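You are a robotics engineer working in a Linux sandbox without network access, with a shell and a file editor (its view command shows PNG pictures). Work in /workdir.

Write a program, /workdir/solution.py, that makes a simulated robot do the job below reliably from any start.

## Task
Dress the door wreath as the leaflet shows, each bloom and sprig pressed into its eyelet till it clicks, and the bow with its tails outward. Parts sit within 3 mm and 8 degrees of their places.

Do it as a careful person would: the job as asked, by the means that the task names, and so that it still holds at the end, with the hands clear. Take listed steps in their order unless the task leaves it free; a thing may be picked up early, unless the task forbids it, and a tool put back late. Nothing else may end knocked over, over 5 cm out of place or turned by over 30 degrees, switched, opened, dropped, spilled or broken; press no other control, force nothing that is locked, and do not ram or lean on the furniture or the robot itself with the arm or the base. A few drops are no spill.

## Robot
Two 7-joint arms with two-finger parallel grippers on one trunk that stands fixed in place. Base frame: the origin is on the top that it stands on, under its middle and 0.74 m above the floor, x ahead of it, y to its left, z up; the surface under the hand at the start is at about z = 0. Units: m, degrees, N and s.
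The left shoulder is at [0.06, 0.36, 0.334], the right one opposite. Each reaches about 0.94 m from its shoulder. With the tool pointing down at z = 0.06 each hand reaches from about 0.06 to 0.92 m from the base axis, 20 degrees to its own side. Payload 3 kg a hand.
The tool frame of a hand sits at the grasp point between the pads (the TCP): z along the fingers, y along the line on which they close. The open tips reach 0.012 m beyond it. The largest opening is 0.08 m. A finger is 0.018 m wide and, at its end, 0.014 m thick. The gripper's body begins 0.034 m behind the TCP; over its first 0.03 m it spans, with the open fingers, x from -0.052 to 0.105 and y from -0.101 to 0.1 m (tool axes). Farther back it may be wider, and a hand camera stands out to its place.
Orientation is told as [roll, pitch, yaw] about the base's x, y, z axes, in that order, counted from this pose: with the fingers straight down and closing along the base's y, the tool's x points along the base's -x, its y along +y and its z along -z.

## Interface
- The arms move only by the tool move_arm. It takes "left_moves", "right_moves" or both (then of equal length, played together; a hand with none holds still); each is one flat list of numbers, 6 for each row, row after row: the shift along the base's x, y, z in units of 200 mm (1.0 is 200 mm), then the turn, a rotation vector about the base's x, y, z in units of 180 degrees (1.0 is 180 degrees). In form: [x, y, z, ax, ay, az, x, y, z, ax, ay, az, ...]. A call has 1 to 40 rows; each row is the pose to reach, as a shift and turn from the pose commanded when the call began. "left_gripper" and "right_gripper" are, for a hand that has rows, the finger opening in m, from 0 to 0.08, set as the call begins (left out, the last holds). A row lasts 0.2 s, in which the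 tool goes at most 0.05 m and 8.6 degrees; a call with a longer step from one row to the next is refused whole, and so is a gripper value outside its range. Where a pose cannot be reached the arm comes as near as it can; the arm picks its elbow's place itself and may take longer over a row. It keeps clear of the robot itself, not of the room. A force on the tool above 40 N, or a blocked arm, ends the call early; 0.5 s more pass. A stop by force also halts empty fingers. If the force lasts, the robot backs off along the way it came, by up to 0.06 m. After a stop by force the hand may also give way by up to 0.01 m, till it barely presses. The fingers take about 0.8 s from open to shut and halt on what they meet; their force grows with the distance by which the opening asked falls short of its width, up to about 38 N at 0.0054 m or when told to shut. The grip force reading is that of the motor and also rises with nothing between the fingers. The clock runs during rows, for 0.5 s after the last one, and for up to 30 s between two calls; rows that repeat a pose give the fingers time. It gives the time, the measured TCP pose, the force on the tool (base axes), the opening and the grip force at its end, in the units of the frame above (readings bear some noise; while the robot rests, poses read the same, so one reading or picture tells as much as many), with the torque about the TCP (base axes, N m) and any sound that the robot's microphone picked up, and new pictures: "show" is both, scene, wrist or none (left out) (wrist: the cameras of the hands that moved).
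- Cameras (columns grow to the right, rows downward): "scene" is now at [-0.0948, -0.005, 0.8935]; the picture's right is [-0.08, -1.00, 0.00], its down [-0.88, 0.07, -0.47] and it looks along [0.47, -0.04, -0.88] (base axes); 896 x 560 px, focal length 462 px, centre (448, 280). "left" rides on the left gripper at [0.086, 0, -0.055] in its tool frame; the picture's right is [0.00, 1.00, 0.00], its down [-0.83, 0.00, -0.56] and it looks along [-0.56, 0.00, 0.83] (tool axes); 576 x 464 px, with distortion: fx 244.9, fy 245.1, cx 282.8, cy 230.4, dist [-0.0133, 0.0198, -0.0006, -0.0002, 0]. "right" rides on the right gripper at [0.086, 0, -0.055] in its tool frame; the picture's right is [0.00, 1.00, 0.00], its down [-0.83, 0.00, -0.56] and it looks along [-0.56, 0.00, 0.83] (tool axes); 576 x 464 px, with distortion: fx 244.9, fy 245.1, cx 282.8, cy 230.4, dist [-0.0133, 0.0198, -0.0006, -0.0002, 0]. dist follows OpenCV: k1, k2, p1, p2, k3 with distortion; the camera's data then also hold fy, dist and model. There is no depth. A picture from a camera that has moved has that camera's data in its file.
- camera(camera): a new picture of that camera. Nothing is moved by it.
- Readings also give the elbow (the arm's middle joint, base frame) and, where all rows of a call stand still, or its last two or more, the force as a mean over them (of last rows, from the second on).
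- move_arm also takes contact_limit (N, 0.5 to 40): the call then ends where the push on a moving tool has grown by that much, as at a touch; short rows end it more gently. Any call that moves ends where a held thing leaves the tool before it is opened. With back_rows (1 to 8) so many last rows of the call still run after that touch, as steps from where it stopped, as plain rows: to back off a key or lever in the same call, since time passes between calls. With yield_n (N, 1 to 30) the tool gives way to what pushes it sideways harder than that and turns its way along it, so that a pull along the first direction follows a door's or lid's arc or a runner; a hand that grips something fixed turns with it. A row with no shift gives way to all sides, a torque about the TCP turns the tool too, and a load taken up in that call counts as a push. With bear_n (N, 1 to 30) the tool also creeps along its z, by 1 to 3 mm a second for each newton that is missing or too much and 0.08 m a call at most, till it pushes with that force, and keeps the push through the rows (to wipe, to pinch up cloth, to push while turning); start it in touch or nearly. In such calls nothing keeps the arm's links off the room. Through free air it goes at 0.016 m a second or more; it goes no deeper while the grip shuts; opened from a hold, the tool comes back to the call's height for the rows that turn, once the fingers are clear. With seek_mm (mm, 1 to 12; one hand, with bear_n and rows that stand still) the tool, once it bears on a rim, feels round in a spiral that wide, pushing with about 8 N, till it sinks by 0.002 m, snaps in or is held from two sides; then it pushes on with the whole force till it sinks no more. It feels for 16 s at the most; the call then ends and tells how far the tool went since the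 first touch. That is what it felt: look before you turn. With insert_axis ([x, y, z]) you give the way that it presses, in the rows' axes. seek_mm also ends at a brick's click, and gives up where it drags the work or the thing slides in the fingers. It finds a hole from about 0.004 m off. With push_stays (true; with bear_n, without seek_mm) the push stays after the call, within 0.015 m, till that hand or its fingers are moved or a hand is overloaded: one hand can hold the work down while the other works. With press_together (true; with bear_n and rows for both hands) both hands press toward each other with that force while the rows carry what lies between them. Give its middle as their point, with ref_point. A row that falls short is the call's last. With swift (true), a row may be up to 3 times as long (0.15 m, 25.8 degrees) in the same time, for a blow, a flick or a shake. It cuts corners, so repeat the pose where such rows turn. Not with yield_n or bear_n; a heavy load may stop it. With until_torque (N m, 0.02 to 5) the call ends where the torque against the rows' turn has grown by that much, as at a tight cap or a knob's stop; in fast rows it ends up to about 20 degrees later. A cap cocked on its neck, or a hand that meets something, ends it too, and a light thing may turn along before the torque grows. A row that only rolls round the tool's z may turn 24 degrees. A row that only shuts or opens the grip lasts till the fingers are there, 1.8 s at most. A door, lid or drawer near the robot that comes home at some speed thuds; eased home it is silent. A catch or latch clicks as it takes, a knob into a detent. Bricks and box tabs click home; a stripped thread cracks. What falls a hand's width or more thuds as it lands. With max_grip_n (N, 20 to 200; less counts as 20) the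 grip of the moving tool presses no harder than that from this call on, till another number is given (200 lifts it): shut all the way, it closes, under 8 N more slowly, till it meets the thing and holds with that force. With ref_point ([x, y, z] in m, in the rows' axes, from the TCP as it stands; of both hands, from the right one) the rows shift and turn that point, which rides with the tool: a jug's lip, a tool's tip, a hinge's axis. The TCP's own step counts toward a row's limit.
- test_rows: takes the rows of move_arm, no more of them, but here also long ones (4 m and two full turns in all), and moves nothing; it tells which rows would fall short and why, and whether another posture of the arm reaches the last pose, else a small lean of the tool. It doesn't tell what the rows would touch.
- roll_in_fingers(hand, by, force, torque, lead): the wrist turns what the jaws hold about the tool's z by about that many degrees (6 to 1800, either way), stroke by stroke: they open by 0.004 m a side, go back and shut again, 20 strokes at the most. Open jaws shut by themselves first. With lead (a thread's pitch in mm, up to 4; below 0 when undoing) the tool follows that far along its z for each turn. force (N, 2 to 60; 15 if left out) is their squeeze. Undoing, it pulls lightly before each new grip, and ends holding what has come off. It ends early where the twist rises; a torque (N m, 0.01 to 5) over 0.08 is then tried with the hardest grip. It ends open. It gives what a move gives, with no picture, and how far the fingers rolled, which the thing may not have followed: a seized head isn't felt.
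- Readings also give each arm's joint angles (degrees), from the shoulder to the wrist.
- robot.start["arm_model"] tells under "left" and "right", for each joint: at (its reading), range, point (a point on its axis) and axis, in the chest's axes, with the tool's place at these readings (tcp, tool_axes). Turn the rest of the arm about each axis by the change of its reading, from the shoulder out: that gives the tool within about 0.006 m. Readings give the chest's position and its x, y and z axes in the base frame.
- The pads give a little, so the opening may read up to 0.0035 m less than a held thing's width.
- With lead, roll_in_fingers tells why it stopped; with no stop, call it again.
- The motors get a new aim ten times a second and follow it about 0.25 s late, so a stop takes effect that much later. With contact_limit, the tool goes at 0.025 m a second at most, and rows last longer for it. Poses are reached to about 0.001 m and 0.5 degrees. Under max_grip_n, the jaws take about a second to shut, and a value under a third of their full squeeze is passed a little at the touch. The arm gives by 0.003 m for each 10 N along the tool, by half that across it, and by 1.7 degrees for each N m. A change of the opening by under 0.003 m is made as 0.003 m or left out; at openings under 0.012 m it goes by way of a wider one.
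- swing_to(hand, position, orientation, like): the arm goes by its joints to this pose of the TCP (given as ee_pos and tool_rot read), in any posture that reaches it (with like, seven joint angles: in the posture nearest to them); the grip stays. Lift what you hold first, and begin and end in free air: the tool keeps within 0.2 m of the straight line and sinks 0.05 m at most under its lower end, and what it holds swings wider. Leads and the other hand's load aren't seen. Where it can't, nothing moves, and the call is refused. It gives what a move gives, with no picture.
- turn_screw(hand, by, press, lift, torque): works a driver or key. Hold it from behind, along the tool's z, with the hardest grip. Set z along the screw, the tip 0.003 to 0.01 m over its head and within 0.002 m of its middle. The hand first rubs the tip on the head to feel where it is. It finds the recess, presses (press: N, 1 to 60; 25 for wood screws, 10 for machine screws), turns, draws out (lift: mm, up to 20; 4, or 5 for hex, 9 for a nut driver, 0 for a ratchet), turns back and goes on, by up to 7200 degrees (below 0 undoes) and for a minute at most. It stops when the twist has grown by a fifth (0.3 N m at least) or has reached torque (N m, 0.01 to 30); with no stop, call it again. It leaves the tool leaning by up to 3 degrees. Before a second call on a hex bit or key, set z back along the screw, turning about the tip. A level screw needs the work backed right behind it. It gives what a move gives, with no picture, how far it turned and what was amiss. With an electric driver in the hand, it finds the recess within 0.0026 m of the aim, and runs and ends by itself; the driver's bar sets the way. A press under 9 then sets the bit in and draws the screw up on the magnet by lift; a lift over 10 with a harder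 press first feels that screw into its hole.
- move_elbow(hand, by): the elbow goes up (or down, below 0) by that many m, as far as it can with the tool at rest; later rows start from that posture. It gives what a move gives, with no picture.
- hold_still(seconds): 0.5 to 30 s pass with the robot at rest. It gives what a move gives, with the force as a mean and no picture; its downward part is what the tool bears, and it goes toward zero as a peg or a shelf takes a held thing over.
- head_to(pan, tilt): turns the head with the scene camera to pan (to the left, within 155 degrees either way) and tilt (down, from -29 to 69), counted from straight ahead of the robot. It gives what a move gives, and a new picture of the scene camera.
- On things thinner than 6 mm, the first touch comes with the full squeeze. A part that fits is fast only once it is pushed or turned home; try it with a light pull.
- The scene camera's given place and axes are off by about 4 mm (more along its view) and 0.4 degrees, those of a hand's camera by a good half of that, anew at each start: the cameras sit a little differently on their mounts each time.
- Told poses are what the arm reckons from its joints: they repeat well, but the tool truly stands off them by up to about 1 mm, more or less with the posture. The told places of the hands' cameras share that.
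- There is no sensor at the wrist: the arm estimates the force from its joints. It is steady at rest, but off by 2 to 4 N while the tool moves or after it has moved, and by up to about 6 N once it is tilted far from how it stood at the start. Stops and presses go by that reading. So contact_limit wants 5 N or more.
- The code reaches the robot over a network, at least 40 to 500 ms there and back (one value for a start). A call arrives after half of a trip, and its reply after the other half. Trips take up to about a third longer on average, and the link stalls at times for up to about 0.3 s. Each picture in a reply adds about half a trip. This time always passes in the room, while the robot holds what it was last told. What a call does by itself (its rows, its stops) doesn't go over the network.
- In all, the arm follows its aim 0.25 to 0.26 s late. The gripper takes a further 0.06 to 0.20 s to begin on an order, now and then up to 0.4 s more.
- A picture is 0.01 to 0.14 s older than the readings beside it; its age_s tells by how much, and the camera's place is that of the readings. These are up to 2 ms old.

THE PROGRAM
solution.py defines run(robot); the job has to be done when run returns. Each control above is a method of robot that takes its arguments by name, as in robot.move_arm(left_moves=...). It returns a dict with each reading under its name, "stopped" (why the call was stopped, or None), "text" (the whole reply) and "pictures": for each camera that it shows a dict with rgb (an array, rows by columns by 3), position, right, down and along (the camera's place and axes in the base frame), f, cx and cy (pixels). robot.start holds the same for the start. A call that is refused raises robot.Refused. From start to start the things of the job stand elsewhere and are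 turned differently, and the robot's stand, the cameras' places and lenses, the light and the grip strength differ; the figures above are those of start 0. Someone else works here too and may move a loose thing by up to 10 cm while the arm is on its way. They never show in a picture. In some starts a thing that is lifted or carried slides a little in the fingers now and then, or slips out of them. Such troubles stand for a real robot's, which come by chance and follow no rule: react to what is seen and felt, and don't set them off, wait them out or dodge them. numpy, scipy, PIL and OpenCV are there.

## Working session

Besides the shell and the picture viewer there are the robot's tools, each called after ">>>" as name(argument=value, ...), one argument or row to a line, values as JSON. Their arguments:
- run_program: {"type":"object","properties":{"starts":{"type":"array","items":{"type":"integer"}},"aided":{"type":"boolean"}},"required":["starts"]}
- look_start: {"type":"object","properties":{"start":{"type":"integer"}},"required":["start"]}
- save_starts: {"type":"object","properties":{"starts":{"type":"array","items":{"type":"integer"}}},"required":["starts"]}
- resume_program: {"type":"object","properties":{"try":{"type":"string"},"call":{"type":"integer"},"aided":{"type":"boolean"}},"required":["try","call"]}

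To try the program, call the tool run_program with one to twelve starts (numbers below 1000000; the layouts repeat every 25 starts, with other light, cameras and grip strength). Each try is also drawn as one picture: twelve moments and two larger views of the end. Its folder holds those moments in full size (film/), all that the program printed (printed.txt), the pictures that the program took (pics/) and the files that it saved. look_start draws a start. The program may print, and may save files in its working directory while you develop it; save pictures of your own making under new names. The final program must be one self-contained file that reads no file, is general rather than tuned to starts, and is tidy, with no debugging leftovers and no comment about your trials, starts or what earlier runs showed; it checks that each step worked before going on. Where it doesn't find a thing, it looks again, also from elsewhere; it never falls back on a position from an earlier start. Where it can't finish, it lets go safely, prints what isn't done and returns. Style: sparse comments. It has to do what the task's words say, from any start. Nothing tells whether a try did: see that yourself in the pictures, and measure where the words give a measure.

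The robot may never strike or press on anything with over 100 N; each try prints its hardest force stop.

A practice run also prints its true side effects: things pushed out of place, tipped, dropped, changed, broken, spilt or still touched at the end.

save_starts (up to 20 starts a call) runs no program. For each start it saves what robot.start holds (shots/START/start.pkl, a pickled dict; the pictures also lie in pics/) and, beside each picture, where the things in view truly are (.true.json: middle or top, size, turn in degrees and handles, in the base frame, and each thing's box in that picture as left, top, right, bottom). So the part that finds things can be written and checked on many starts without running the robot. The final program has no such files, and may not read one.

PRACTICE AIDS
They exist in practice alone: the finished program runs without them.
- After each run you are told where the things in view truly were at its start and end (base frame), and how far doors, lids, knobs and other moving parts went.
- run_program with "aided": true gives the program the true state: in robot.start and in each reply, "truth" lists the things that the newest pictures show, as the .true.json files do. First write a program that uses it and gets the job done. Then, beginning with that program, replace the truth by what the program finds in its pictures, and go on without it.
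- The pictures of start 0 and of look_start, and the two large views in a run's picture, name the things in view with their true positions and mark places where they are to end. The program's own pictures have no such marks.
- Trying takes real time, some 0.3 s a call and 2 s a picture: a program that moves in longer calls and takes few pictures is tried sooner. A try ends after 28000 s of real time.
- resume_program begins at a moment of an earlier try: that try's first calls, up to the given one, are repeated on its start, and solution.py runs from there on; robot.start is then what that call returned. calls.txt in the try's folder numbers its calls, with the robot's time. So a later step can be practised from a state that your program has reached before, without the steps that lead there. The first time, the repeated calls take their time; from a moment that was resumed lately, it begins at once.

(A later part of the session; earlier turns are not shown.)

View /workdir/v/a.png

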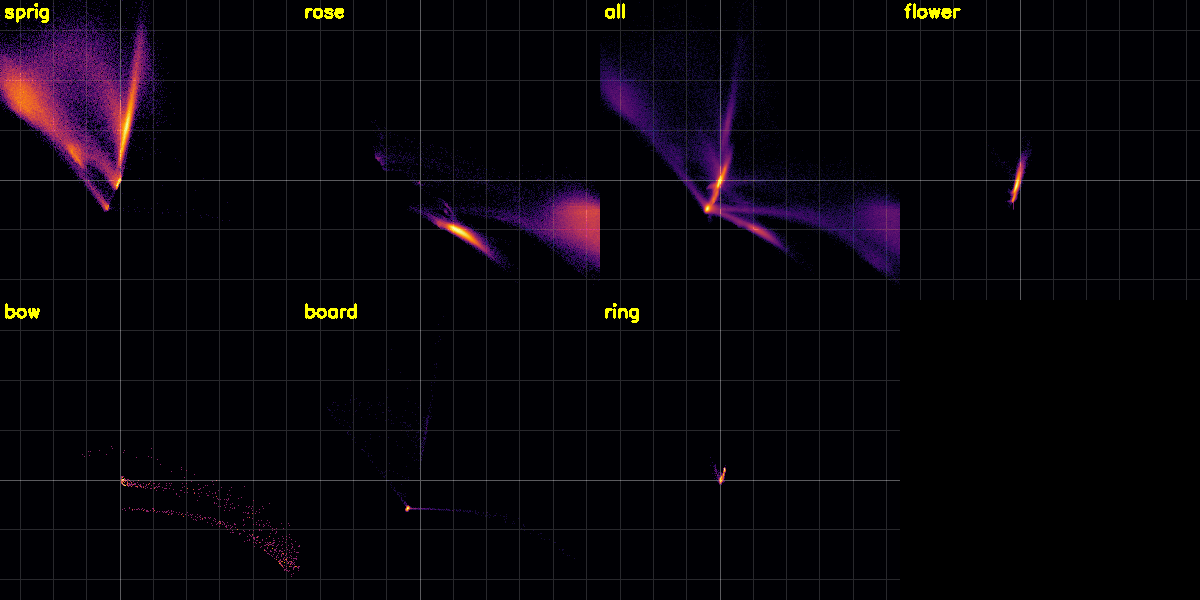

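```bash
cd /workdir && ls && wc -l src/*.py && cat src/a_geom.py
```

```text
body.py
build.py
cal0.npy
cal1.py
kin.py
lib0.py
loose.py
m.py
mock.py
pics
probe_res.pkl
runs
shots
solution.py
src
start0
t.py
util.py
v
  142 src/a_geom.py
  168 src/b_space.py
   84 src/c_arms.py
   47 src/x_exp.py
   34 src/x_log.py
  475 total
"""Dresses the door wreath: bow, sprigs, red roses, pompoms and pink roses, in the leaflet's order."""
import itertools
from collections import namedtuple

import cv2
import numpy as np
from scipy.optimize import least_squares, minimize
from scipy.spatial.transform import Rotation

HANDS = ('left', 'right')
OTHER = {'left': 'right', 'right': 'left'}
X, Y, Z = np.eye(3)
DOWN = np.diag([-1.0, 1.0, -1.0])
norm = np.linalg.norm
rad = np.radians


class Setback(Exception):
    """A step did not work out."""


def spin(axis, angle):
    angle = np.asarray(angle, float)
    out = np.zeros(angle.shape + (3, 3))
    i, j = (axis + 1) % 3, (axis + 2) % 3
    out[..., axis, axis] = 1
    out[..., i, i] = out[..., j, j] = np.cos(angle)
    out[..., j, i] = np.sin(angle)
    out[..., i, j] = -out[..., j, i]
    return out


def rotation(vector):
    return Rotation.from_rotvec(vector).as_matrix()


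def rotvec(matrix):
    return Rotation.from_matrix(matrix).as_rotvec()


def frame(position=(0, 0, 0), axes=np.eye(3)):
    position, axes = np.asarray(position, float), np.asarray(axes)
    out = np.zeros(np.broadcast_shapes(position.shape[:-1], axes.shape[:-2]) + (4, 4))
    out[..., :3, :3], out[..., :3, 3], out[..., 3, 3] = axes, position, 1
    return out


def inverse(pose):
    return np.linalg.inv(pose)


def carry(pose, points):
    return np.asarray(points) @ np.swapaxes(pose[..., :3, :3], -1, -2) + pose[..., None, :3, 3]


def shifted(pose, by):
    out = np.array(pose)
    out[..., :3, 3] += by
    return out


def blend(a, b, share):
    turn = rotation(share * rotvec(b[:3, :3] @ a[:3, :3].T))
    return frame(a[:3, 3] + share * (b[:3, 3] - a[:3, 3]), turn @ a[:3, :3])


def apart(a, b):
    return norm(a[:3, 3] - b[:3, 3]), norm(rotvec(b[:3, :3] @ a[:3, :3].T))


def leaning(pose):
    return np.arccos(np.clip(pose[..., 2, 2], -1, 1))


def heading(pose):
    return np.arctan2(pose[..., 1, 0], pose[..., 0, 0])


def lattice(*axes):
    return np.array(list(itertools.product(*axes)), float)


# ---------------------------------------------------------------- arms

SHOULDER = {'left': np.array([0.06, 0.36, 0.334]), 'right': np.array([0.06, -0.36, 0.334])}
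SENSE = {'left': np.array([-1, 1, -1, 1, -1, 1, -1]), 'right': np.ones(7)}
UPPER, FORE, WRIST = np.array([0.0825, 0, 0.316]), np.array([-0.0825, 0, 0.384]), np.array([-0.088, 0, 0.207])
LOW = rad([-164, -99, -164, 6, -164, -33, -209])
HIGH = rad([164, 99, 164, 174, 164, 179, 119])


def links(hand, joints):
    """Frames of the seven links; the last one is the tool's."""
    joints = np.asarray(joints) * SENSE[hand]
    axes, place, out = np.eye(3), SHOULDER[hand], []
    for i in range(7):
        axes = axes @ spin(1 if i % 2 else 2, joints[..., i])
        out.append(frame(place, axes))
        if i in (2, 3, 5):
            place = place + axes @ {2: UPPER, 3: FORE, 5: WRIST}[i]
    return out


def spare(joints):
    return np.minimum(joints - LOW, HIGH - joints)


def postures(hand, tool, last=rad(np.arange(-204, 116, 3.0))):
    """All joint sets within the limits that give this tool pose, for the given angles of the last joint."""
    last = last * SENSE[hand][6]
    sixth = tool[:3, :3] @ spin(2, -last)
    span = tool[:3, 3] - sixth @ WRIST - SHOULDER[hand]
    a, b = norm(UPPER), norm(FORE)
    found = []
    with np.errstate(invalid='ignore'):
        q4 = np.arccos(((span ** 2).sum(1) - a * a - b * b) / (2 * a * b))
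        q4 += np.arctan2(UPPER[0], UPPER[2]) - np.arctan2(FORE[0], FORE[2])
        span4, span6 = spin(1, -q4) @ UPPER + FORE, np.einsum('nji,nj->ni', sixth, span)
        fold = np.arccos(span4[:, 2] / np.hypot(span6[:, 0], span6[:, 2]))
        for side in (1, -1):
            q6 = side * fold - np.arctan2(span6[:, 0], span6[:, 2])
            span5 = np.einsum('nij,nj->ni', spin(1, q6), span6)
            q5 = np.arctan2(0, span4[:, 0]) - np.arctan2(span5[:, 1], span5[:, 0])
            m = sixth @ spin(1, -q6) @ spin(2, -q5) @ spin(1, -q4)
            for s in (1, -1):
                q = np.c_[np.arctan2(s * m[:, 1, 2], s * m[:, 0, 2]), s * np.arccos(np.clip(m[:, 2, 2], -1, 1)),
                          np.arctan2(s * m[:, 2, 1], -s * m[:, 2, 0]), q4, q5, q6]
                found.append(np.c_[(q + np.pi) % (2 * np.pi) - np.pi, last] * SENSE[hand])
        found = np.concatenate(found)
        return found[spare(found).min(1) > rad(2)]


def follow(hand, joints, goal, steps=4):
    """Joint sets along a straight tool path, each nearest to the one before; None where it leaves the reach."""
    start, path = links(hand, joints)[6], [joints]
    for i in range(1, steps + 1):
        options = postures(hand, blend(start, goal, i / steps), path[-1][6] + rad(np.arange(-24, 24.1, 1.0)))
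        change = norm(options - path[-1], axis=1)
        if not len(options) or change.min() > 0.45:
            return None
        path.append(options[(change + 0.003 / spare(options).min(1)).argmin()])
```

```bash
cd /workdir && cat src/b_space.py src/c_arms.py
```

```text
# ---------------------------------------------------------------- clearance and paths

# Balls (link, x, y, z, radius) that cover the right arm; the left one is its mirror image.
ARM = np.array([
    (0, 0, -.08, 0, .06), (0, 0, -.03, 0, .06), (0, 0, -.035, -.07, .058), (0, 0, 0, -.12, .06), (0, 0, 0, -.17, .06),
    (1, 0, .08, 0, .06), (1, 0, .03, 0, .06), (1, 0, .035, .07, .058), (1, 0, 0, .12, .06), (1, 0, 0, .17, .06),
    (2, 0, 0, .22, .06), (2, .035, .025, .275, .058), (2, .0825, .063, .316, .06), (2, .0825, .02, .316, .056),
    (3, 0, -.02, 0, .056), (3, 0, -.063, 0, .06), (3, -.045, -.025, .04, .058), (3, -.0825, 0, .095, .06),
    (4, 0, 0, -.23, .06), (4, 0, .045, -.18, .045), (4, 0, .078, -.135, .035), (4, 0, .088, -.095, .033),
    (4, 0, .092, -.055, .036), (4, 0, .082, 0, .049), (4, 0, .035, 0, .052),
    (5, 0, -.005, 0, .05), (5, -.088, 0, -.035, .048), (5, -.088, 0, .015, .048), (5, -.045, 0, 0, .05),
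    (6, 0, 0, -.135, .047)])
PALM = np.array([(0, y, -.07, .035) for y in (-.07, -.035, 0, .035, .07)] +
                [(.092, 0, -.06, .022), (.055, 0, -.085, .018), (-.035, 0, -.062, .025)])
ARM_LINK = ARM[:, 0].astype(int)
BALL_LINK = np.r_[ARM_LINK, [7] * len(PALM)]
BALL_RADIUS = np.r_[ARM[:, 4], PALM[:, 3]]
PALM_SKIN = np.vstack([
    lattice((-.02, 0, .02), np.linspace(-.1, .1, 13), [-.035], [.001]),
    lattice((-.03, .03), np.linspace(-.1, .1, 7), (-.058, -.1), [.002]),
    lattice([-.051], (-.017, 0, .017), (-.041, -.062, -.084), [.002]),
    lattice([-.036], (-.017, .017), [-.041], [.002]), PALM[:-1]])
FINGER_SKIN = np.vstack([
    lattice((-.009, 0, .009), (.001, .0135), (.0115, .002, -.008), [.0005]),
    lattice((-.01, .01), [.02], [-.02], [.001]), lattice((-.01, .01), [.026], [-.032], [.001])])

# A box, or with a bend a disc or ring of that mean radius; its edges are rounded by the pad.
Solid = namedtuple('Solid', 'pose half pad bend', defaults=(0.0, None))


def distance(solid, points):
    local = np.abs((points - solid.pose[:3, 3]) @ solid.pose[:3, :3])
    if solid.bend is not None:
        local[..., 0] = np.abs(np.hypot(local[..., 0], local[..., 1]) - solid.bend)
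        local[..., 1] = 0
    local -= solid.half
    return norm(np.maximum(local, 0), axis=-1) + np.minimum(local.max(-1), 0) - solid.pad


def clearance(solids, points, radii, most):
    """Smallest gap, up to `most`, between each set of balls and the solids."""
    sets = points.reshape((-1,) + points.shape[-2:])
    middles = (sets.min(1) + sets.max(1)) / 2
    reach = (norm(sets - middles[:, None], axis=-1) + radii).max(1)
    gap = np.full(len(sets), most)
    for solid in solids:
        near = distance(solid, middles) - reach < gap
        if near.any():
            gap[near] = np.minimum(gap[near], (distance(solid, sets[near]) - radii).min(1))
    return gap.reshape(points.shape[:-2])


def hand_skin(opening):
    finger = FINGER_SKIN + [0, opening / 2, 0, 0]
    return np.vstack([PALM_SKIN, finger, finger * [1, -1, 1, 1]])


def skin_gap(solids, tools, skin, most=0.03):
    return clearance(solids, carry(tools, skin[:, :3]), skin[:, 3], most)


def arm_balls(hand, joints):
    frames = links(hand, joints)
    centres = ARM[:, 1:4] * [1, SENSE[hand][0], 1]
    return np.concatenate([carry(frames[i], centres[ARM_LINK == i]) for i in range(7)] +
                          [carry(frames[6], PALM[:, :3])], -2)


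def base_solids(hand):
    foot = SHOULDER[hand] * [1, 1, 0]
    return [Solid(frame(foot + [-.04, 0, 0]), (.095, .075, .004), .02),
            Solid(frame(foot), (.045, 1, .125), .02, 0), Solid(frame(foot + [-.07, 0, 0]), (.06, .045, .1), .025)]


MAST = [Solid(frame(), (.048, 1, .085), .005, 0), Solid(frame((-.01, 0, .095)), (.08, .028, .011), .005),
        Solid(frame((-.075, 0, .5), spin(1, rad(-10.6))), (.016, .016, .41), .008),
        Solid(frame((-.12, 0, .93)), (.06, .06, .05), .03)]
ROBOT = [Solid(frame((-.06, 0, .45)), (.02, .012, .45), .01)] + base_solids('left') + base_solids('right')
OWN_MARGIN = 0.034


class Space:
    """What one arm has to keep clear of, with its hand at a given opening and load."""

    def __init__(self, hand, solids, other_joints, skin):
        self.hand, self.skin, self.solids = hand, skin, solids + MAST + ROBOT
        self.other = arm_balls(OTHER[hand], other_joints)

    def hand_gap(self, tools, most=0.03):
        return skin_gap(self.solids, tools, self.skin, most)

    def body_gap(self, joints):
        """Spare room of the arm's links; below zero a posture is not used."""
        balls = arm_balls(self.hand, joints)
        outer, inner, moving = BALL_LINK >= 4, BALL_LINK <= 1, (BALL_LINK >= 2) & (BALL_LINK < 7)
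        palm, forearm = BALL_LINK == 7, BALL_LINK == 4
        return np.min([
            clearance(self.solids, balls[:, moving], BALL_RADIUS[moving], 0.08) - 0.012,
            clearance(ROBOT, balls[:, BALL_LINK >= 3], BALL_RADIUS[BALL_LINK >= 3], 0.1) - OWN_MARGIN,
            self.between(balls[:, outer], BALL_RADIUS[outer], balls[:, inner], BALL_RADIUS[inner]) - OWN_MARGIN + 0.004,
            self.between(balls[:, ~inner], BALL_RADIUS[~inner], self.other[None], BALL_RADIUS) - OWN_MARGIN + 0.004,
            self.between(balls[:, palm], BALL_RADIUS[palm], balls[:, forearm], BALL_RADIUS[forearm])], 0)

    @staticmethod
    def between(a, a_radii, b, b_radii):
        square = (a * a).sum(-1)[:, :, None] + (b * b).sum(-1)[:, None] - 2 * a @ np.swapaxes(b, 1, 2)
        return (np.sqrt(np.maximum(square, 0)) - a_radii[:, None] - b_radii).min((1, 2))

    def ranked(self, tool, near=None):
        """Usable postures for a tool pose with their costs, the best first."""
        options = postures(self.hand, tool)
        if not len(options):
            return options, np.zeros(0)
        gap = self.body_gap(options)
        cost = (0.05 / (spare(options) + 0.02)).sum(1) + 0.008 / (np.maximum(gap, 0) + 0.005)
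        cost += 0.25 * options[:, 2] ** 2 + 0.08 * options[:, 4] ** 2 + 0.03 / (np.abs(options[:, 1]) + 0.05)
        if near is not None:
            cost += 0.05 * norm(options - near, axis=1)
        order = [i for i in cost.argsort() if gap[i] > 0]
        return options[order], cost[order]

    def route(self, start, goal, seed=0):
        """Chain of straight joint moves, from two random trees that grow toward each other."""
        ends = np.array([start, goal])
        body_need = np.minimum(self.body_gap(ends) - 0.002, 0.004) - 0.004
        hand_need = np.minimum(self.hand_gap(links(self.hand, ends)[6]) - 0.002, 0.012) - 0.012
        weights = np.array([.7, .7, .5, .55, .3, .3, .12])
        random = np.random.default_rng(seed)

        def advance(a, b):
            line = np.linspace(a, b, int(np.abs(b - a) @ weights / 0.018) + 3)
            ease = np.clip(1 - norm(line[:, None] - ends, axis=-1) / 0.35, 0, 1)
            free = ((self.body_gap(line) > 0.004 + (ease * body_need).min(1)) &
                    (self.hand_gap(links(self.hand, line)[6], 0.013) > 0.012 + (ease * hand_need).min(1)))
            return (b, True) if free.all() else (line[int(free.argmin() * 0.7)], False)

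        def grow(tree, toward):
            branch = min(tree, key=lambda chain: norm((chain[-1] - toward) * weights))
            reached, arrived = advance(branch[-1], toward)
            tree.append(branch + [reached])
            return arrived

        if seed == 0 and advance(start, goal)[1]:
            return [goal]
        trees = [[start]], [[goal]]
        for i in range(400):
            share = np.clip(random.uniform() + random.normal(0, 0.4, 7), 0, 1)
            noise = random.choice([0.1, 0.3, 0.7]) * (random.normal(size=7) - [0, .6, 0, .4, 0, 0, 0])
            grow(trees[i % 2], np.clip(start + share * (goal - start) + noise, LOW + 0.05, HIGH - 0.05))
            if grow(trees[1 - i % 2], trees[i % 2][-1][-1]):
                break
        else:
            raise Setback('no clear way for the %s arm' % self.hand)
        chain = trees[0][-1] + trees[1][-1][-2::-1]
        for _ in range(4):
            for i in range(len(chain) - 2, 0, -1):
                before, after = chain[i - 1], chain[i + 1]
                if len(chain) > 3 - (seed == 0) and advance(before, after)[1]:
                    del chain[i]
                    continue
                middle = np.clip(chain[i], np.minimum(before, after), np.maximum(before, after))
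                for pull in (middle, (before + after) / 2) if seed == 0 else ():
                    nearer = chain[i] + 0.4 * (pull - chain[i])
                    if advance(before, nearer)[1] and advance(nearer, after)[1]:
                        chain[i] = nearer
        return chain[1:]


# ---------------------------------------------------------------- moving

class Arms:
    """The robot's calls, with the commanded poses kept track of."""

    def __init__(self, robot):
        self.robot, self.reply = robot, robot.start
        self.aim = {hand: self.tool(hand) for hand in HANDS}

    def tool(self, hand):
        axes = Rotation.from_euler('xyz', self.reply[hand + '_tool_rot'], degrees=True).as_matrix() @ DOWN
        return frame(self.reply[hand + '_ee_pos'], axes)

    def joints(self, hand):
        return rad(self.reply[hand + '_joint angles'])

    def force(self, hand):
        return np.array(self.reply[hand + '_force'])

    def width(self, hand):
        return self.reply[hand + '_grip_width']

    def rows(self, hand, goals, step):
        poses = [self.aim[hand]]
        for goal in goals:
            start = poses[-1]
            length, angle = apart(start, goal)
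            count = max(1, int(np.ceil(max(length / step, angle / rad(6)))))
            poses += [blend(start, goal, i / count) for i in range(1, count + 1)]
        return poses[1:]

    def numbers(self, hand, poses):
        base = self.aim[hand]
        return [float(v) for pose in poses for v in
                np.r_[(pose[:3, 3] - base[:3, 3]) / 0.2, rotvec(pose[:3, :3] @ base[:3, :3].T) / np.pi]]

    def reaches(self, hand, *goals):
        reply = self.robot.test_rows(**{hand + '_moves': self.numbers(hand, self.rows(hand, goals, 0.02)[:40])})
        return 'fall short' not in reply['text']

    def go(self, hand, *goals, step=0.015, hold=0, opening=None, show='none', **options):
        """Straight tool moves; true unless the call was stopped."""
        poses = self.rows(hand, goals or [self.aim[hand]], step)
        poses += poses[-1:] * hold
        if opening is not None:
            options[hand + '_gripper'] = float(opening)
        while poses:
            batch, poses = poses[:40], poses[40:]
            self.reply = self.robot.move_arm(**{hand + '_moves': self.numbers(hand, batch)},
                                             show='none' if poses else show, **options)
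            self.aim[hand] = batch[-1]
            if self.reply['stopped'] or 'bear_n' in options:
                self.aim[hand] = self.tool(hand)
                return not self.reply['stopped']
        return True

    def swing(self, hand, goal):
        """One straight joint move, in halves where the tool would stray from its chord."""
        start = self.joints(hand)
        track = links(hand, np.linspace(start, goal, 9))[6][:, :3, 3]
        stray = norm(track - np.linspace(track[0], track[-1], 9), axis=1).max()
        if stray > 0.12 or track[:, 2].min() < track[[0, -1], 2].min() - 0.03:
            self.swing(hand, (start + goal) / 2)
            return self.swing(hand, goal)
        tool = links(hand, goal)[6]
        angles = Rotation.from_matrix(tool[:3, :3] @ DOWN).as_euler('xyz', degrees=True)
        self.reply = self.robot.swing_to(hand=hand, position=tool[:3, 3].tolist(), orientation=angles.tolist(),
                                         like=np.degrees(goal).tolist())
        self.aim[hand] = tool
        if self.reply['stopped']:
            self.aim[hand] = self.tool(hand)
            raise Setback('the %s arm was stopped on its way' % hand)

    def travel(self, space, goal):
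        for seed in range(3):
            try:
                for joints in space.route(self.joints(space.hand), goal, seed):
                    self.swing(space.hand, joints)
                return
            except self.robot.Refused:
                pass
        raise Setback('the %s arm refused its way' % space.hand)
```

```bash
cd /workdir && cat src/x_log.py src/x_exp.py util.py mock.py m.py build.py
```

```text
import pickle
np.set_printoptions(linewidth=200, suppress=True, precision=4)
class Spy:
    def __init__(s, robot):
        s.r = robot; s.start = robot.start; s.Refused = robot.Refused; s.log = []; s.tag = ''; s.last = robot.start; s.n = 0; s.loud = True
    def __getattr__(s, name):
        f = getattr(s.r, name)
        def call(**k):
            s.n += 1
            try:
                o = f(**k)
            except s.Refused as x:
                print('   #%d REFUSED' % s.n, name, x, np.round(k.get('like', 0))); raise
            ex = [l for l in o['text'].split('\n') if not l.startswith(('time', 'left_', 'right_', 'chest', 'head pan', 'left joints', 'right joints', 'every row'))]
            if ex and s.loud: print('   #%d !' % s.n, name, ex)
            if name == 'swing_to':
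                d = np.array(o[k['hand'] + '_joint angles']) - k['like']
                if np.abs(d).max() > 4: print('   #%d posture off' % s.n, np.round(k['like']), np.round(d))
            if 'time' in o: s.last = o
            if o.get('pictures'): s.log.append((s.tag, {**s.last, **o}))
            return o
        return call
    def dump(s): pickle.dump(s.log, open('log.pkl', 'wb'))
def tool_at(p, yaw, pitch=0): return frame(p, spin(2, rad(yaw)) @ spin(1, rad(pitch)) @ DOWN)
def room0():
    S = [Solid(frame((0, 0, -1)), (2, 2, 1)), Solid(frame((0, -0.64 - 1, 0)), (2, 1, 2), .015), Solid(frame((0.715 + 1, 0, 0)), (1, 2, 2), .015),
         Solid(frame((0.638, 0.037, 0.13)), (.1, .21, .135), .01), Solid(frame((1.5, 0, 1.68)), (1, 2, 1), .01), Solid(frame((.3275, .011, .01)), (.023, 1, .0103), 0, .116),
         Solid(frame((.367, .299, .009)), (.14, .102, .009)), Solid(frame((.367, -.253, .009)), (.14, .102, .009))]
    return S
def truth_solids(T, skip=None):
    return [Solid(frame(t['centre']), (.011, 1, .011), .008, 0) for t in T if 'ring' not in t['name'] and 'board' not in t['name'] and 'leaflet' not in t['name']
            and (skip is None or norm(np.array(t['centre'])[:2] - skip[:2]) > .02)]
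def run(robot):
    r = Spy(robot); A = Arms(r); T = robot.start.get('truth') or TRUTH
    c = np.array([t for t in T if 'ring' in t['name']][0]['centre'])
    S = [Solid(frame((0, 0, -1)), (2, 2, 1.05)), Solid(frame((0, c[1] - 0.64 - 1, 0)), (2, 1, 2), .015), Solid(frame((c[0] + .37 + 1, 0, 0)), (1, 2, 2), .015),
         Solid(frame((c[0] + .30, c[1] + .035, 0.13)), (.125, .24, .135), .01), Solid(frame((c[0] + 1.15, 0, 1.68)), (1, 2, 1), .01)]
    def sp(h): return Space(h, S, A.joints(OTHER[h]), hand_skin(0.06))
    def idle(h):
        s = sp(h); A.travel(s, s.ranked(tool_at([0.27, SHOULDER[h][1], 0.5], 0, 15))[0][0])
    for h in HANDS:
        A.go(h, tool_at([.38, np.clip(A.aim[h][1, 3], -.36, .5), .34], 0), opening=0.06, step=.04)
        idle(h)
    r.tag = 'head'; r.head_to(pan=0, tilt=65)
    r.tag = 'survey'; A.reply = r.move_arm(left_moves=[0.] * 6, right_moves=[0.] * 6, show='wrist')
    seen = {}
    for o in (robot.start, r.log[0][1], A.reply):
        for t in o.get('truth', T): seen[tuple(t['centre'])] = t
    P = [t for t in seen.values() if not any(k in t['name'] for k in ('ring', 'board', 'leaflet'))]
    loose = [t for t in P if t['tilt'] > 1 or 'bow' in t['name']]
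    rng = np.random.default_rng(int(c[0] * 1e3))
    rest = [t for t in P if t not in loose]
    loose += [rest[i] for i in rng.choice(len(rest), 2, replace=False)]
    loose.sort(key=lambda t: -t['centre'][1]); cur = None
    for t in loose:
        p = np.array(t['centre']); used = []
        for k in range(3):
            opts = []
            for h in HANDS:
                s = sp(h)
                if h != cur and cur: s.other = arm_balls(cur, rad([0, -40, 0, 130, 0, 110, 0]))
                for yaw in range(-180, 180, 30):
                    if any(abs((yaw - u + 180) % 360 - 180) < 70 for u in used): continue
                    for pitch, dist in ((0, .18), (-15, .2), (20, .2), (0, .25)):
                        G = tool_at([0, 0, 0], yaw, pitch); G = shifted(G, p - G[:3, :3] @ (np.array([.0856, 0, -.0548]) + dist * np.array([-.5, 0, .866])))
                        if s.hand_gap(G) < 0.02: continue
                        Q, cc = s.ranked(G, A.joints(h))
                        if len(Q): opts.append((cc[0] + (h != cur) * .6 + (pitch != 0) * .2 + dist * 3, h, yaw, Q[0], G)); break
            if not opts: break
            _, h, yaw, q, G = min(opts, key=lambda o: o[0]); used.append(yaw)
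            try:
                if cur and cur != h: idle(cur)
                cur = h; A.travel(sp(h), q); r.tag = ('view', t); A.go(h, show='wrist')
            except Setback as x: print(x)
    if cur: idle(cur)
    r.tag = 'mast'; s = sp('left'); A.travel(s, s.ranked(tool_at([0.2, 0.15, 0.3], -140, -35))[0][0]); A.go('left', show='wrist')
    r.dump()
import json, os
TRUTH = json.load(open('/workdir/shots/0/pics/000_scene.true.json'))['things'] if os.path.exists('/workdir/mock.py') and os.getcwd() == '/tmp' else None
import pickle, json, numpy as np, cv2
def st(n): return pickle.load(open(f'/workdir/shots/{n}/start.pkl','rb'))
def tru(n,c='scene'): return json.load(open(f'/workdir/shots/{n}/pics/000_{c}.true.json'))['things']
def sv(name,rgb,s=1):
    if s!=1: rgb=cv2.resize(rgb,None,fx=s,fy=s,interpolation=cv2.INTER_CUBIC)
    cv2.imwrite('/workdir/v/'+name+'.png',rgb[...,::-1] if rgb.ndim==3 else rgb)
def proj(p,P):
    P=np.atleast_2d(np.asarray(P,float))-np.asarray(p['position'])
    x=P@np.asarray(p['right']);y=P@np.asarray(p['down']);z=P@np.asarray(p['along'])
    x=x/z;y=y/z
    if 'dist' in p:
        k1,k2,p1,p2,k3=p['dist'];r=x*x+y*y;s=1+k1*r+k2*r*r+k3*r**3
        x,y=x*s+2*p1*x*y+p2*(r+2*x*x),y*s+p1*(r+2*y*y)+2*p2*x*y
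    return np.stack([p['f']*x+p['cx'],p.get('fy',p['f'])*y+p['cy']],1)
def top(p,x0,x1,y0,y1,z=0.0,res=0.001):
    X,Y=np.meshgrid(np.arange(x1,x0,-res),np.arange(y1,y0,-res),indexing='ij')
    uv=proj(p,np.stack([X.ravel(),Y.ravel(),np.full(X.size,z)],1)).astype(np.float32).reshape(X.shape+(2,))
    return cv2.remap(p['rgb'],uv[...,0],uv[...,1],cv2.INTER_CUBIC)
import glob
def rundir(n): return glob.glob(f'/workdir/runs/{n:03d}_*')
def log(d): return pickle.load(open(d+'/log.pkl','rb'))
def grid(ims,c):
    h=max(i.shape[0] for i in ims); w=max(i.shape[1] for i in ims)
    ims=[np.pad(i,((0,h-i.shape[0]),(0,w-i.shape[1]),(0,0))) for i in ims]
    while len(ims)%c: ims.append(np.zeros_like(ims[0]))
    return np.vstack([np.hstack(ims[i:i+c]) for i in range(0,len(ims),c)])
def lab(im,t,s=0.6):
    im=np.ascontiguousarray(im).copy(); cv2.putText(im,str(t),(4,int(26*s)+2),0,s,(255,255,0),2 if s>0.5 else 1); return im
def datasets(): return sorted(glob.glob('/workdir/runs/01[67]_*'),key=lambda d:int(d.split('start')[1]))
def views(d):
    out={}
    for t,o in log(d):
        if isinstance(t,tuple): out.setdefault(tuple(t[1]['centre']),(t[1],[]))[1].append(o)
    return list(out.values())
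def crop(p,P,r=0.04,n=150):
    u=proj(p,P)[0];s=p['f']*r/((np.array(P)-p['position'])@p['along'])
    M=np.array([[2*s/n,0,u[0]-s],[0,2*s/n,u[1]-s]])
    return cv2.warpAffine(p['rgb'],M,(n,n),flags=cv2.INTER_CUBIC|cv2.WARP_INVERSE_MAP)
import pickle, numpy as np
class Mock:
    class Refused(Exception): pass
    def __init__(s,G,n=0):
        s.G=G; s.start=pickle.load(open(f'/workdir/shots/{n}/start.pkl','rb')); s.o=dict(s.start); s.calls=0
    def set(s,h,q):
        G=s.G;T=G['links'](h,q)[6]; s.o=dict(s.o); s.calls+=1
        s.o[h+'_joint angles']=np.degrees(q).tolist(); s.o[h+'_ee_pos']=T[:3,3].tolist()
        s.o[h+'_tool_rot']=G['Rotation'].from_matrix(T[:3,:3]@G['DOWN']).as_euler('xyz',degrees=True).tolist(); s.o['time']+=1
    def swing_to(s,hand,position,orientation,like): s.set(hand,np.radians(like)); return s.o
    def move_arm(s,**k):
        G=s.G
        for h in('left','right'):
            if h+'_moves' in k:
                q=np.radians(s.o[h+'_joint angles']);T=G['links'](h,q)[6]
                for r in np.reshape(k[h+'_moves'],(-1,6)):
                    g=G['frame'](T[:3,3]+r[:3]*.2,G['rotation'](r[3:]*np.pi)@T[:3,:3]);p=G['follow'](h,q,g,1)
                    if p is None: print('mock: short');break
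                    q=p[-1]
                s.set(h,q)
                if h+'_gripper' in k: s.o[h+'_grip_width']=k[h+'_gripper']
        return s.o
    def test_rows(s,**k): return {'text':'every row is in reach'}
    def camera(s,**k): return s.o
    def head_to(s,**k): return s.o
    def hold_still(s,**k): return s.o
import runpy,sys,time,os
from mock import Mock
os.chdir('/tmp');G=runpy.run_path('/workdir/solution.py'); t=time.time()
G['run'](Mock(G,int(sys.argv[1]) if len(sys.argv)>1 else 0)); print('cpu',time.time()-t)
import sys
open('/workdir/solution.py','w').write(''.join(open('/workdir/src/'+f+'.py').read() for f in sys.argv[1:]))
```

```bash
cd /workdir && cat cal1.py; cat loose.py; ls runs; ls start0/pics; cat start0/pics/000_scene.json; python -c "
import json
T=json.load(open('shots/0/pics/000_scene.true.json'))
print(T.keys())
for t in T['things']: print(t)
"
```

```text
from util import *
from scipy.optimize import least_squares
from scipy.spatial.transform import Rotation as Rot
from scipy.ndimage import map_coordinates
L=[o for t,o in log(rundir(6)[0]) if t=='cal']
px=np.array([(322,579),(449,553),(501,488),(555,425),(555,341),(556,257),(502,193),(450,128),(366,114),(287,114),(204,126),(150,190),(94,253),(94,337),(91,420),(145,484),(196,550)],float)
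E0=np.c_[0.5-px[:,1]*0.0005,0.17-px[:,0]*0.0005,np.full(17,0.02)]
def hole(p,c,rng=0.005):
    res=0.0002;n=int(rng/res)+25
    g=np.arange(-n,n+1)*res
    X,Y=np.meshgrid(g,g,indexing='ij')
    uv=proj(p,np.c_[X.ravel()+c[0],Y.ravel()+c[1],np.full(X.size,c[2])]).astype(np.float32).reshape(X.shape+(2,))
    if uv.min()<0 or uv[...,0].max()>575 or uv[...,1].max()>430: return None
    im=cv2.remap(p['rgb'],uv[...,0],uv[...,1],cv2.INTER_CUBIC)
    G=np.log(im[...,1].astype(np.float32)+12)
    k=np.arange(-25,26)*res; r=np.hypot(*np.meshgrid(k,k)); K=(r-0.0032)*np.exp(-((r-0.0032)/0.0006)**2); K=np.where(K>0,K/K[K>0].sum(),-K/K[K<0].sum()).astype(np.float32)
    S=cv2.matchTemplate(G,K,cv2.TM_CCORR); i,j=np.unravel_index(S.argmax(),S.shape)
    if min(i,j)<1 or max(i,j)>S.shape[0]-2: return None
    di=0.5*(S[i-1,j]-S[i+1,j])/(S[i-1,j]-2*S[i,j]+S[i+1,j]);dj=0.5*(S[i,j-1]-S[i,j+1])/(S[i,j-1]-2*S[i,j]+S[i,j+1])
    q=np.array([c[0]+(i+di+25-n)*res,c[1]+(j+dj+25-n)*res,c[2]])
    return proj(p,q)[0],S[i,j],im[i:i+51,j:j+51],im
obs=[];crops=[]
for vi,o in enumerate(L):
    h=list(o['pictures'])[0];p=o['pictures'][h]
    for k in range(1,17):
        r=hole(p,E0[k])
        if r and r[1]>0.3:
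            obs.append((vi,h,k,r[0])); 
            if vi in(1,6,10): crops.append(r[3])
sv('a',grid(crops[:36],12))
def cam(p,d):
    A=np.stack([p['right'],p['down'],p['along']],1); q=dict(p)
    q['position']=p['position']+A@d[:3]; A=A@Rot.from_rotvec(d[3:6]).as_matrix()
    q['right'],q['down'],q['along']=A.T; return q
def res(x,free):
    out=[]
    for vi,h,k,uv in obs:
        p=cam(L[vi]['pictures'][h],x[:6] if h=='left' else x[6:12])
        P=np.r_[x[12+2*(k-1):14+2*(k-1)],0.0203]+(x[45+3*vi:48+3*vi] if free else 0)
        out.append(proj(p,P)[0]-uv)
    return np.r_[np.concatenate(out),x[45:]*400]
for free in (0,1):
    x0=np.r_[np.zeros(12),E0[1:,:2].ravel(),0.02,np.zeros(3*len(L))]
    s=least_squares(res,x0,args=(free,),loss='soft_l1',f_scale=0.3,x_scale=1e-3)
    x=s.x;print(len(obs),'med px',np.median(abs(s.fun[:2*len(obs)])))
    print('L',np.round(x[:3]*1e3,2),np.round(np.degrees(x[3:6]),2),'R',np.round(x[6:9]*1e3,2),np.round(np.degrees(x[9:12]),2),'z',x[44])
print(np.round(x[45:].reshape(-1,3)*1e3,2))
E=x[12:44].reshape(-1,2); print(np.round(E,4))
np.save('cal0.npy',x)
f=least_squares(lambda c:np.hypot(*(E-c[:2]).T)-c[2]-c[3]*np.array([1,-1,1,-1,1,-1,1,-1,-1,1,-1,1,-1,1,-1,1]),[0.33,0,0.1,0]).x; print(f)
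D=E-f[:2]; print(np.round(np.hypot(*D.T)*1e3,2)); print(np.round(np.degrees(np.arctan2(-D[:,1],-D[:,0])),2))
from util import *
import kin
for n in range(25):
    T={}
    for m in (n,n+25):
      if m>39: continue
      for c in('scene','left','right'):
        for t in tru(m,c):
            T[(t['name'],tuple(t['centre']))]=t
    ring=[t for t in T.values() if 'ring' in t['name']][0]
    out=[];cnt=0
    for t in T.values():
        if t is ring or 'board' in t['name'] or 'leaflet' in t['name']: continue
        cnt+=1
        c=t['centre']
        if t['tilt']>1 or abs(t['foot_top_z'][0]-0.006)>0.0015:
            r=min(np.hypot(c[0]-0.06,abs(c[1])-0.36),9)
            out.append(f"{t['name'][:6]}({c[0]:.3f},{c[1]:.3f},{c[2]*1e3:.0f})t{t['tilt']} r{r:.2f}")
    print(n,ring['centre'][:2],ring['yaw'],cnt,' | '.join(out))
print(set(t['name'] for n in range(25) for c in('scene','left','right') for t in tru(n,c)))
002_start1
004_start0
005_start0
006_start0
007_start0
008_start0
009_start0
010_start0
011_start0
012_start0
013_start0
013_start13
013_start5
014_start0
015_start0
016_start0
016_start11
016_start3
016_start4
016_start5
016_start6
017_start1
017_start14
017_start15
017_start18
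017_start19
017_start20
017_start21
017_start22
017_start23
017_start9
000_left.json
000_left.png
000_right.json
000_right.png
000_scene.json
000_scene.png
{"position": [-0.0948, -0.005, 0.8935], "right": [-0.0765, -0.9971, 0.0], "down": [-0.8776, 0.0673, -0.4747], "along": [0.4733, -0.0363, -0.8802], "f": 462.1, "cx": 448.0, "cy": 280.0, "age_s": 0.03}dict_keys(['time_s', 'things'])
{'name': 'wreath ring', 'centre': [0.337, 0.011, 0.01], 'size': [0.278, 0.297, 0.02], 'yaw': -91.0, 'tilt': 0, 'foot_top_z': [0.0, 0.02], 'box': [356, 240, 489, 367]}
{'name': 'leaf sprig', 'centre': [0.342, 0.468, 0.018], 'size': [0.036, 0.036, 0.037], 'yaw': -111.0, 'tilt': 150, 'foot_top_z': [-0.009, 0.045], 'box': [193, 302, 212, 318]}
{'name': 'wreath rose', 'centre': [0.259, -0.181, 0.027], 'size': [0.037, 0.037, 0.041], 'yaw': -90.0, 'tilt': 0, 'foot_top_z': [0.006, 0.047], 'box': [509, 311, 528, 331]}
{'name': 'pompom flower', 'centre': [0.33, -0.325, 0.025], 'size': [0.038, 0.038, 0.037], 'yaw': -90.0, 'tilt': 0, 'foot_top_z': [0.006, 0.043], 'box': [572, 278, 591, 295]}
{'name': 'wreath rose', 'centre': [0.259, 0.227, 0.027], 'size': [0.037, 0.037, 0.041], 'yaw': -90.0, 'tilt': 0, 'foot_top_z': [0.006, 0.047], 'box': [304, 325, 324, 345]}
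{'name': 'leaf sprig', 'centre': [0.403, 0.299, 0.025], 'size': [0.036, 0.036, 0.037], 'yaw': -90.0, 'tilt': 0, 'foot_top_z': [0.006, 0.043], 'box': [276, 267, 294, 282]}
{'name': 'wreath rose', 'centre': [0.33, -0.253, 0.027], 'size': [0.037, 0.037, 0.041], 'yaw': -90.0, 'tilt': 0, 'foot_top_z': [0.006, 0.047], 'box': [539, 278, 557, 296]}
{'name': 'pompom flower', 'centre': [0.259, 0.299, 0.025], 'size': [0.038, 0.038, 0.037], 'yaw': -90.0, 'tilt': 0, 'foot_top_z': [0.006, 0.043], 'box': [268, 329, 289, 348]}
{'name': 'wreath rose', 'centre': [0.403, 0.371, 0.027], 'size': [0.037, 0.037, 0.041], 'yaw': -90.0, 'tilt': 0, 'foot_top_z': [0.006, 0.047], 'box': [240, 267, 259, 285]}
{'name': 'leaf sprig', 'centre': [0.264, -0.423, 0.018], 'size': [0.036, 0.036, 0.037], 'yaw': -143.0, 'tilt': 150, 'foot_top_z': [-0.011, 0.047], 'box': [623, 307, 641, 323]}
{'name': 'wreath rose', 'centre': [0.161, 0.269, 0.021], 'size': [0.037, 0.037, 0.041], 'yaw': 74.0, 'tilt': 0, 'foot_top_z': [0.0, 0.041], 'box': [279, 376, 300, 397]}
{'name': 'pompom flower', 'centre': [0.331, 0.227, 0.025], 'size': [0.038, 0.038, 0.037], 'yaw': -90.0, 'tilt': 0, 'foot_top_z': [0.006, 0.043], 'box': [307, 295, 327, 313]}
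{'name': 'wreath rose', 'centre': [0.186, -0.301, 0.021], 'size': [0.037, 0.037, 0.041], 'yaw': 152.0, 'tilt': 0, 'foot_top_z': [0.0, 0.041], 'box': [575, 342, 595, 362]}
{'name': 'leaf sprig', 'centre': [0.402, -0.254, 0.025], 'size': [0.036, 0.036, 0.037], 'yaw': -90.0, 'tilt': 0, 'foot_top_z': [0.006, 0.043], 'box': [533, 251, 550, 266]}
{'name': 'wreath rose', 'centre': [0.331, 0.299, 0.027], 'size': [0.037, 0.037, 0.041], 'yaw': -90.0, 'tilt': 0, 'foot_top_z': [0.006, 0.047], 'box': [271, 295, 290, 314]}
{'name': 'pompom flower', 'centre': [0.176, -0.225, 0.019], 'size': [0.038, 0.038, 0.037], 'yaw': 13.0, 'tilt': 0, 'foot_top_z': [0.0, 0.037], 'box': [536, 351, 556, 371]}
```

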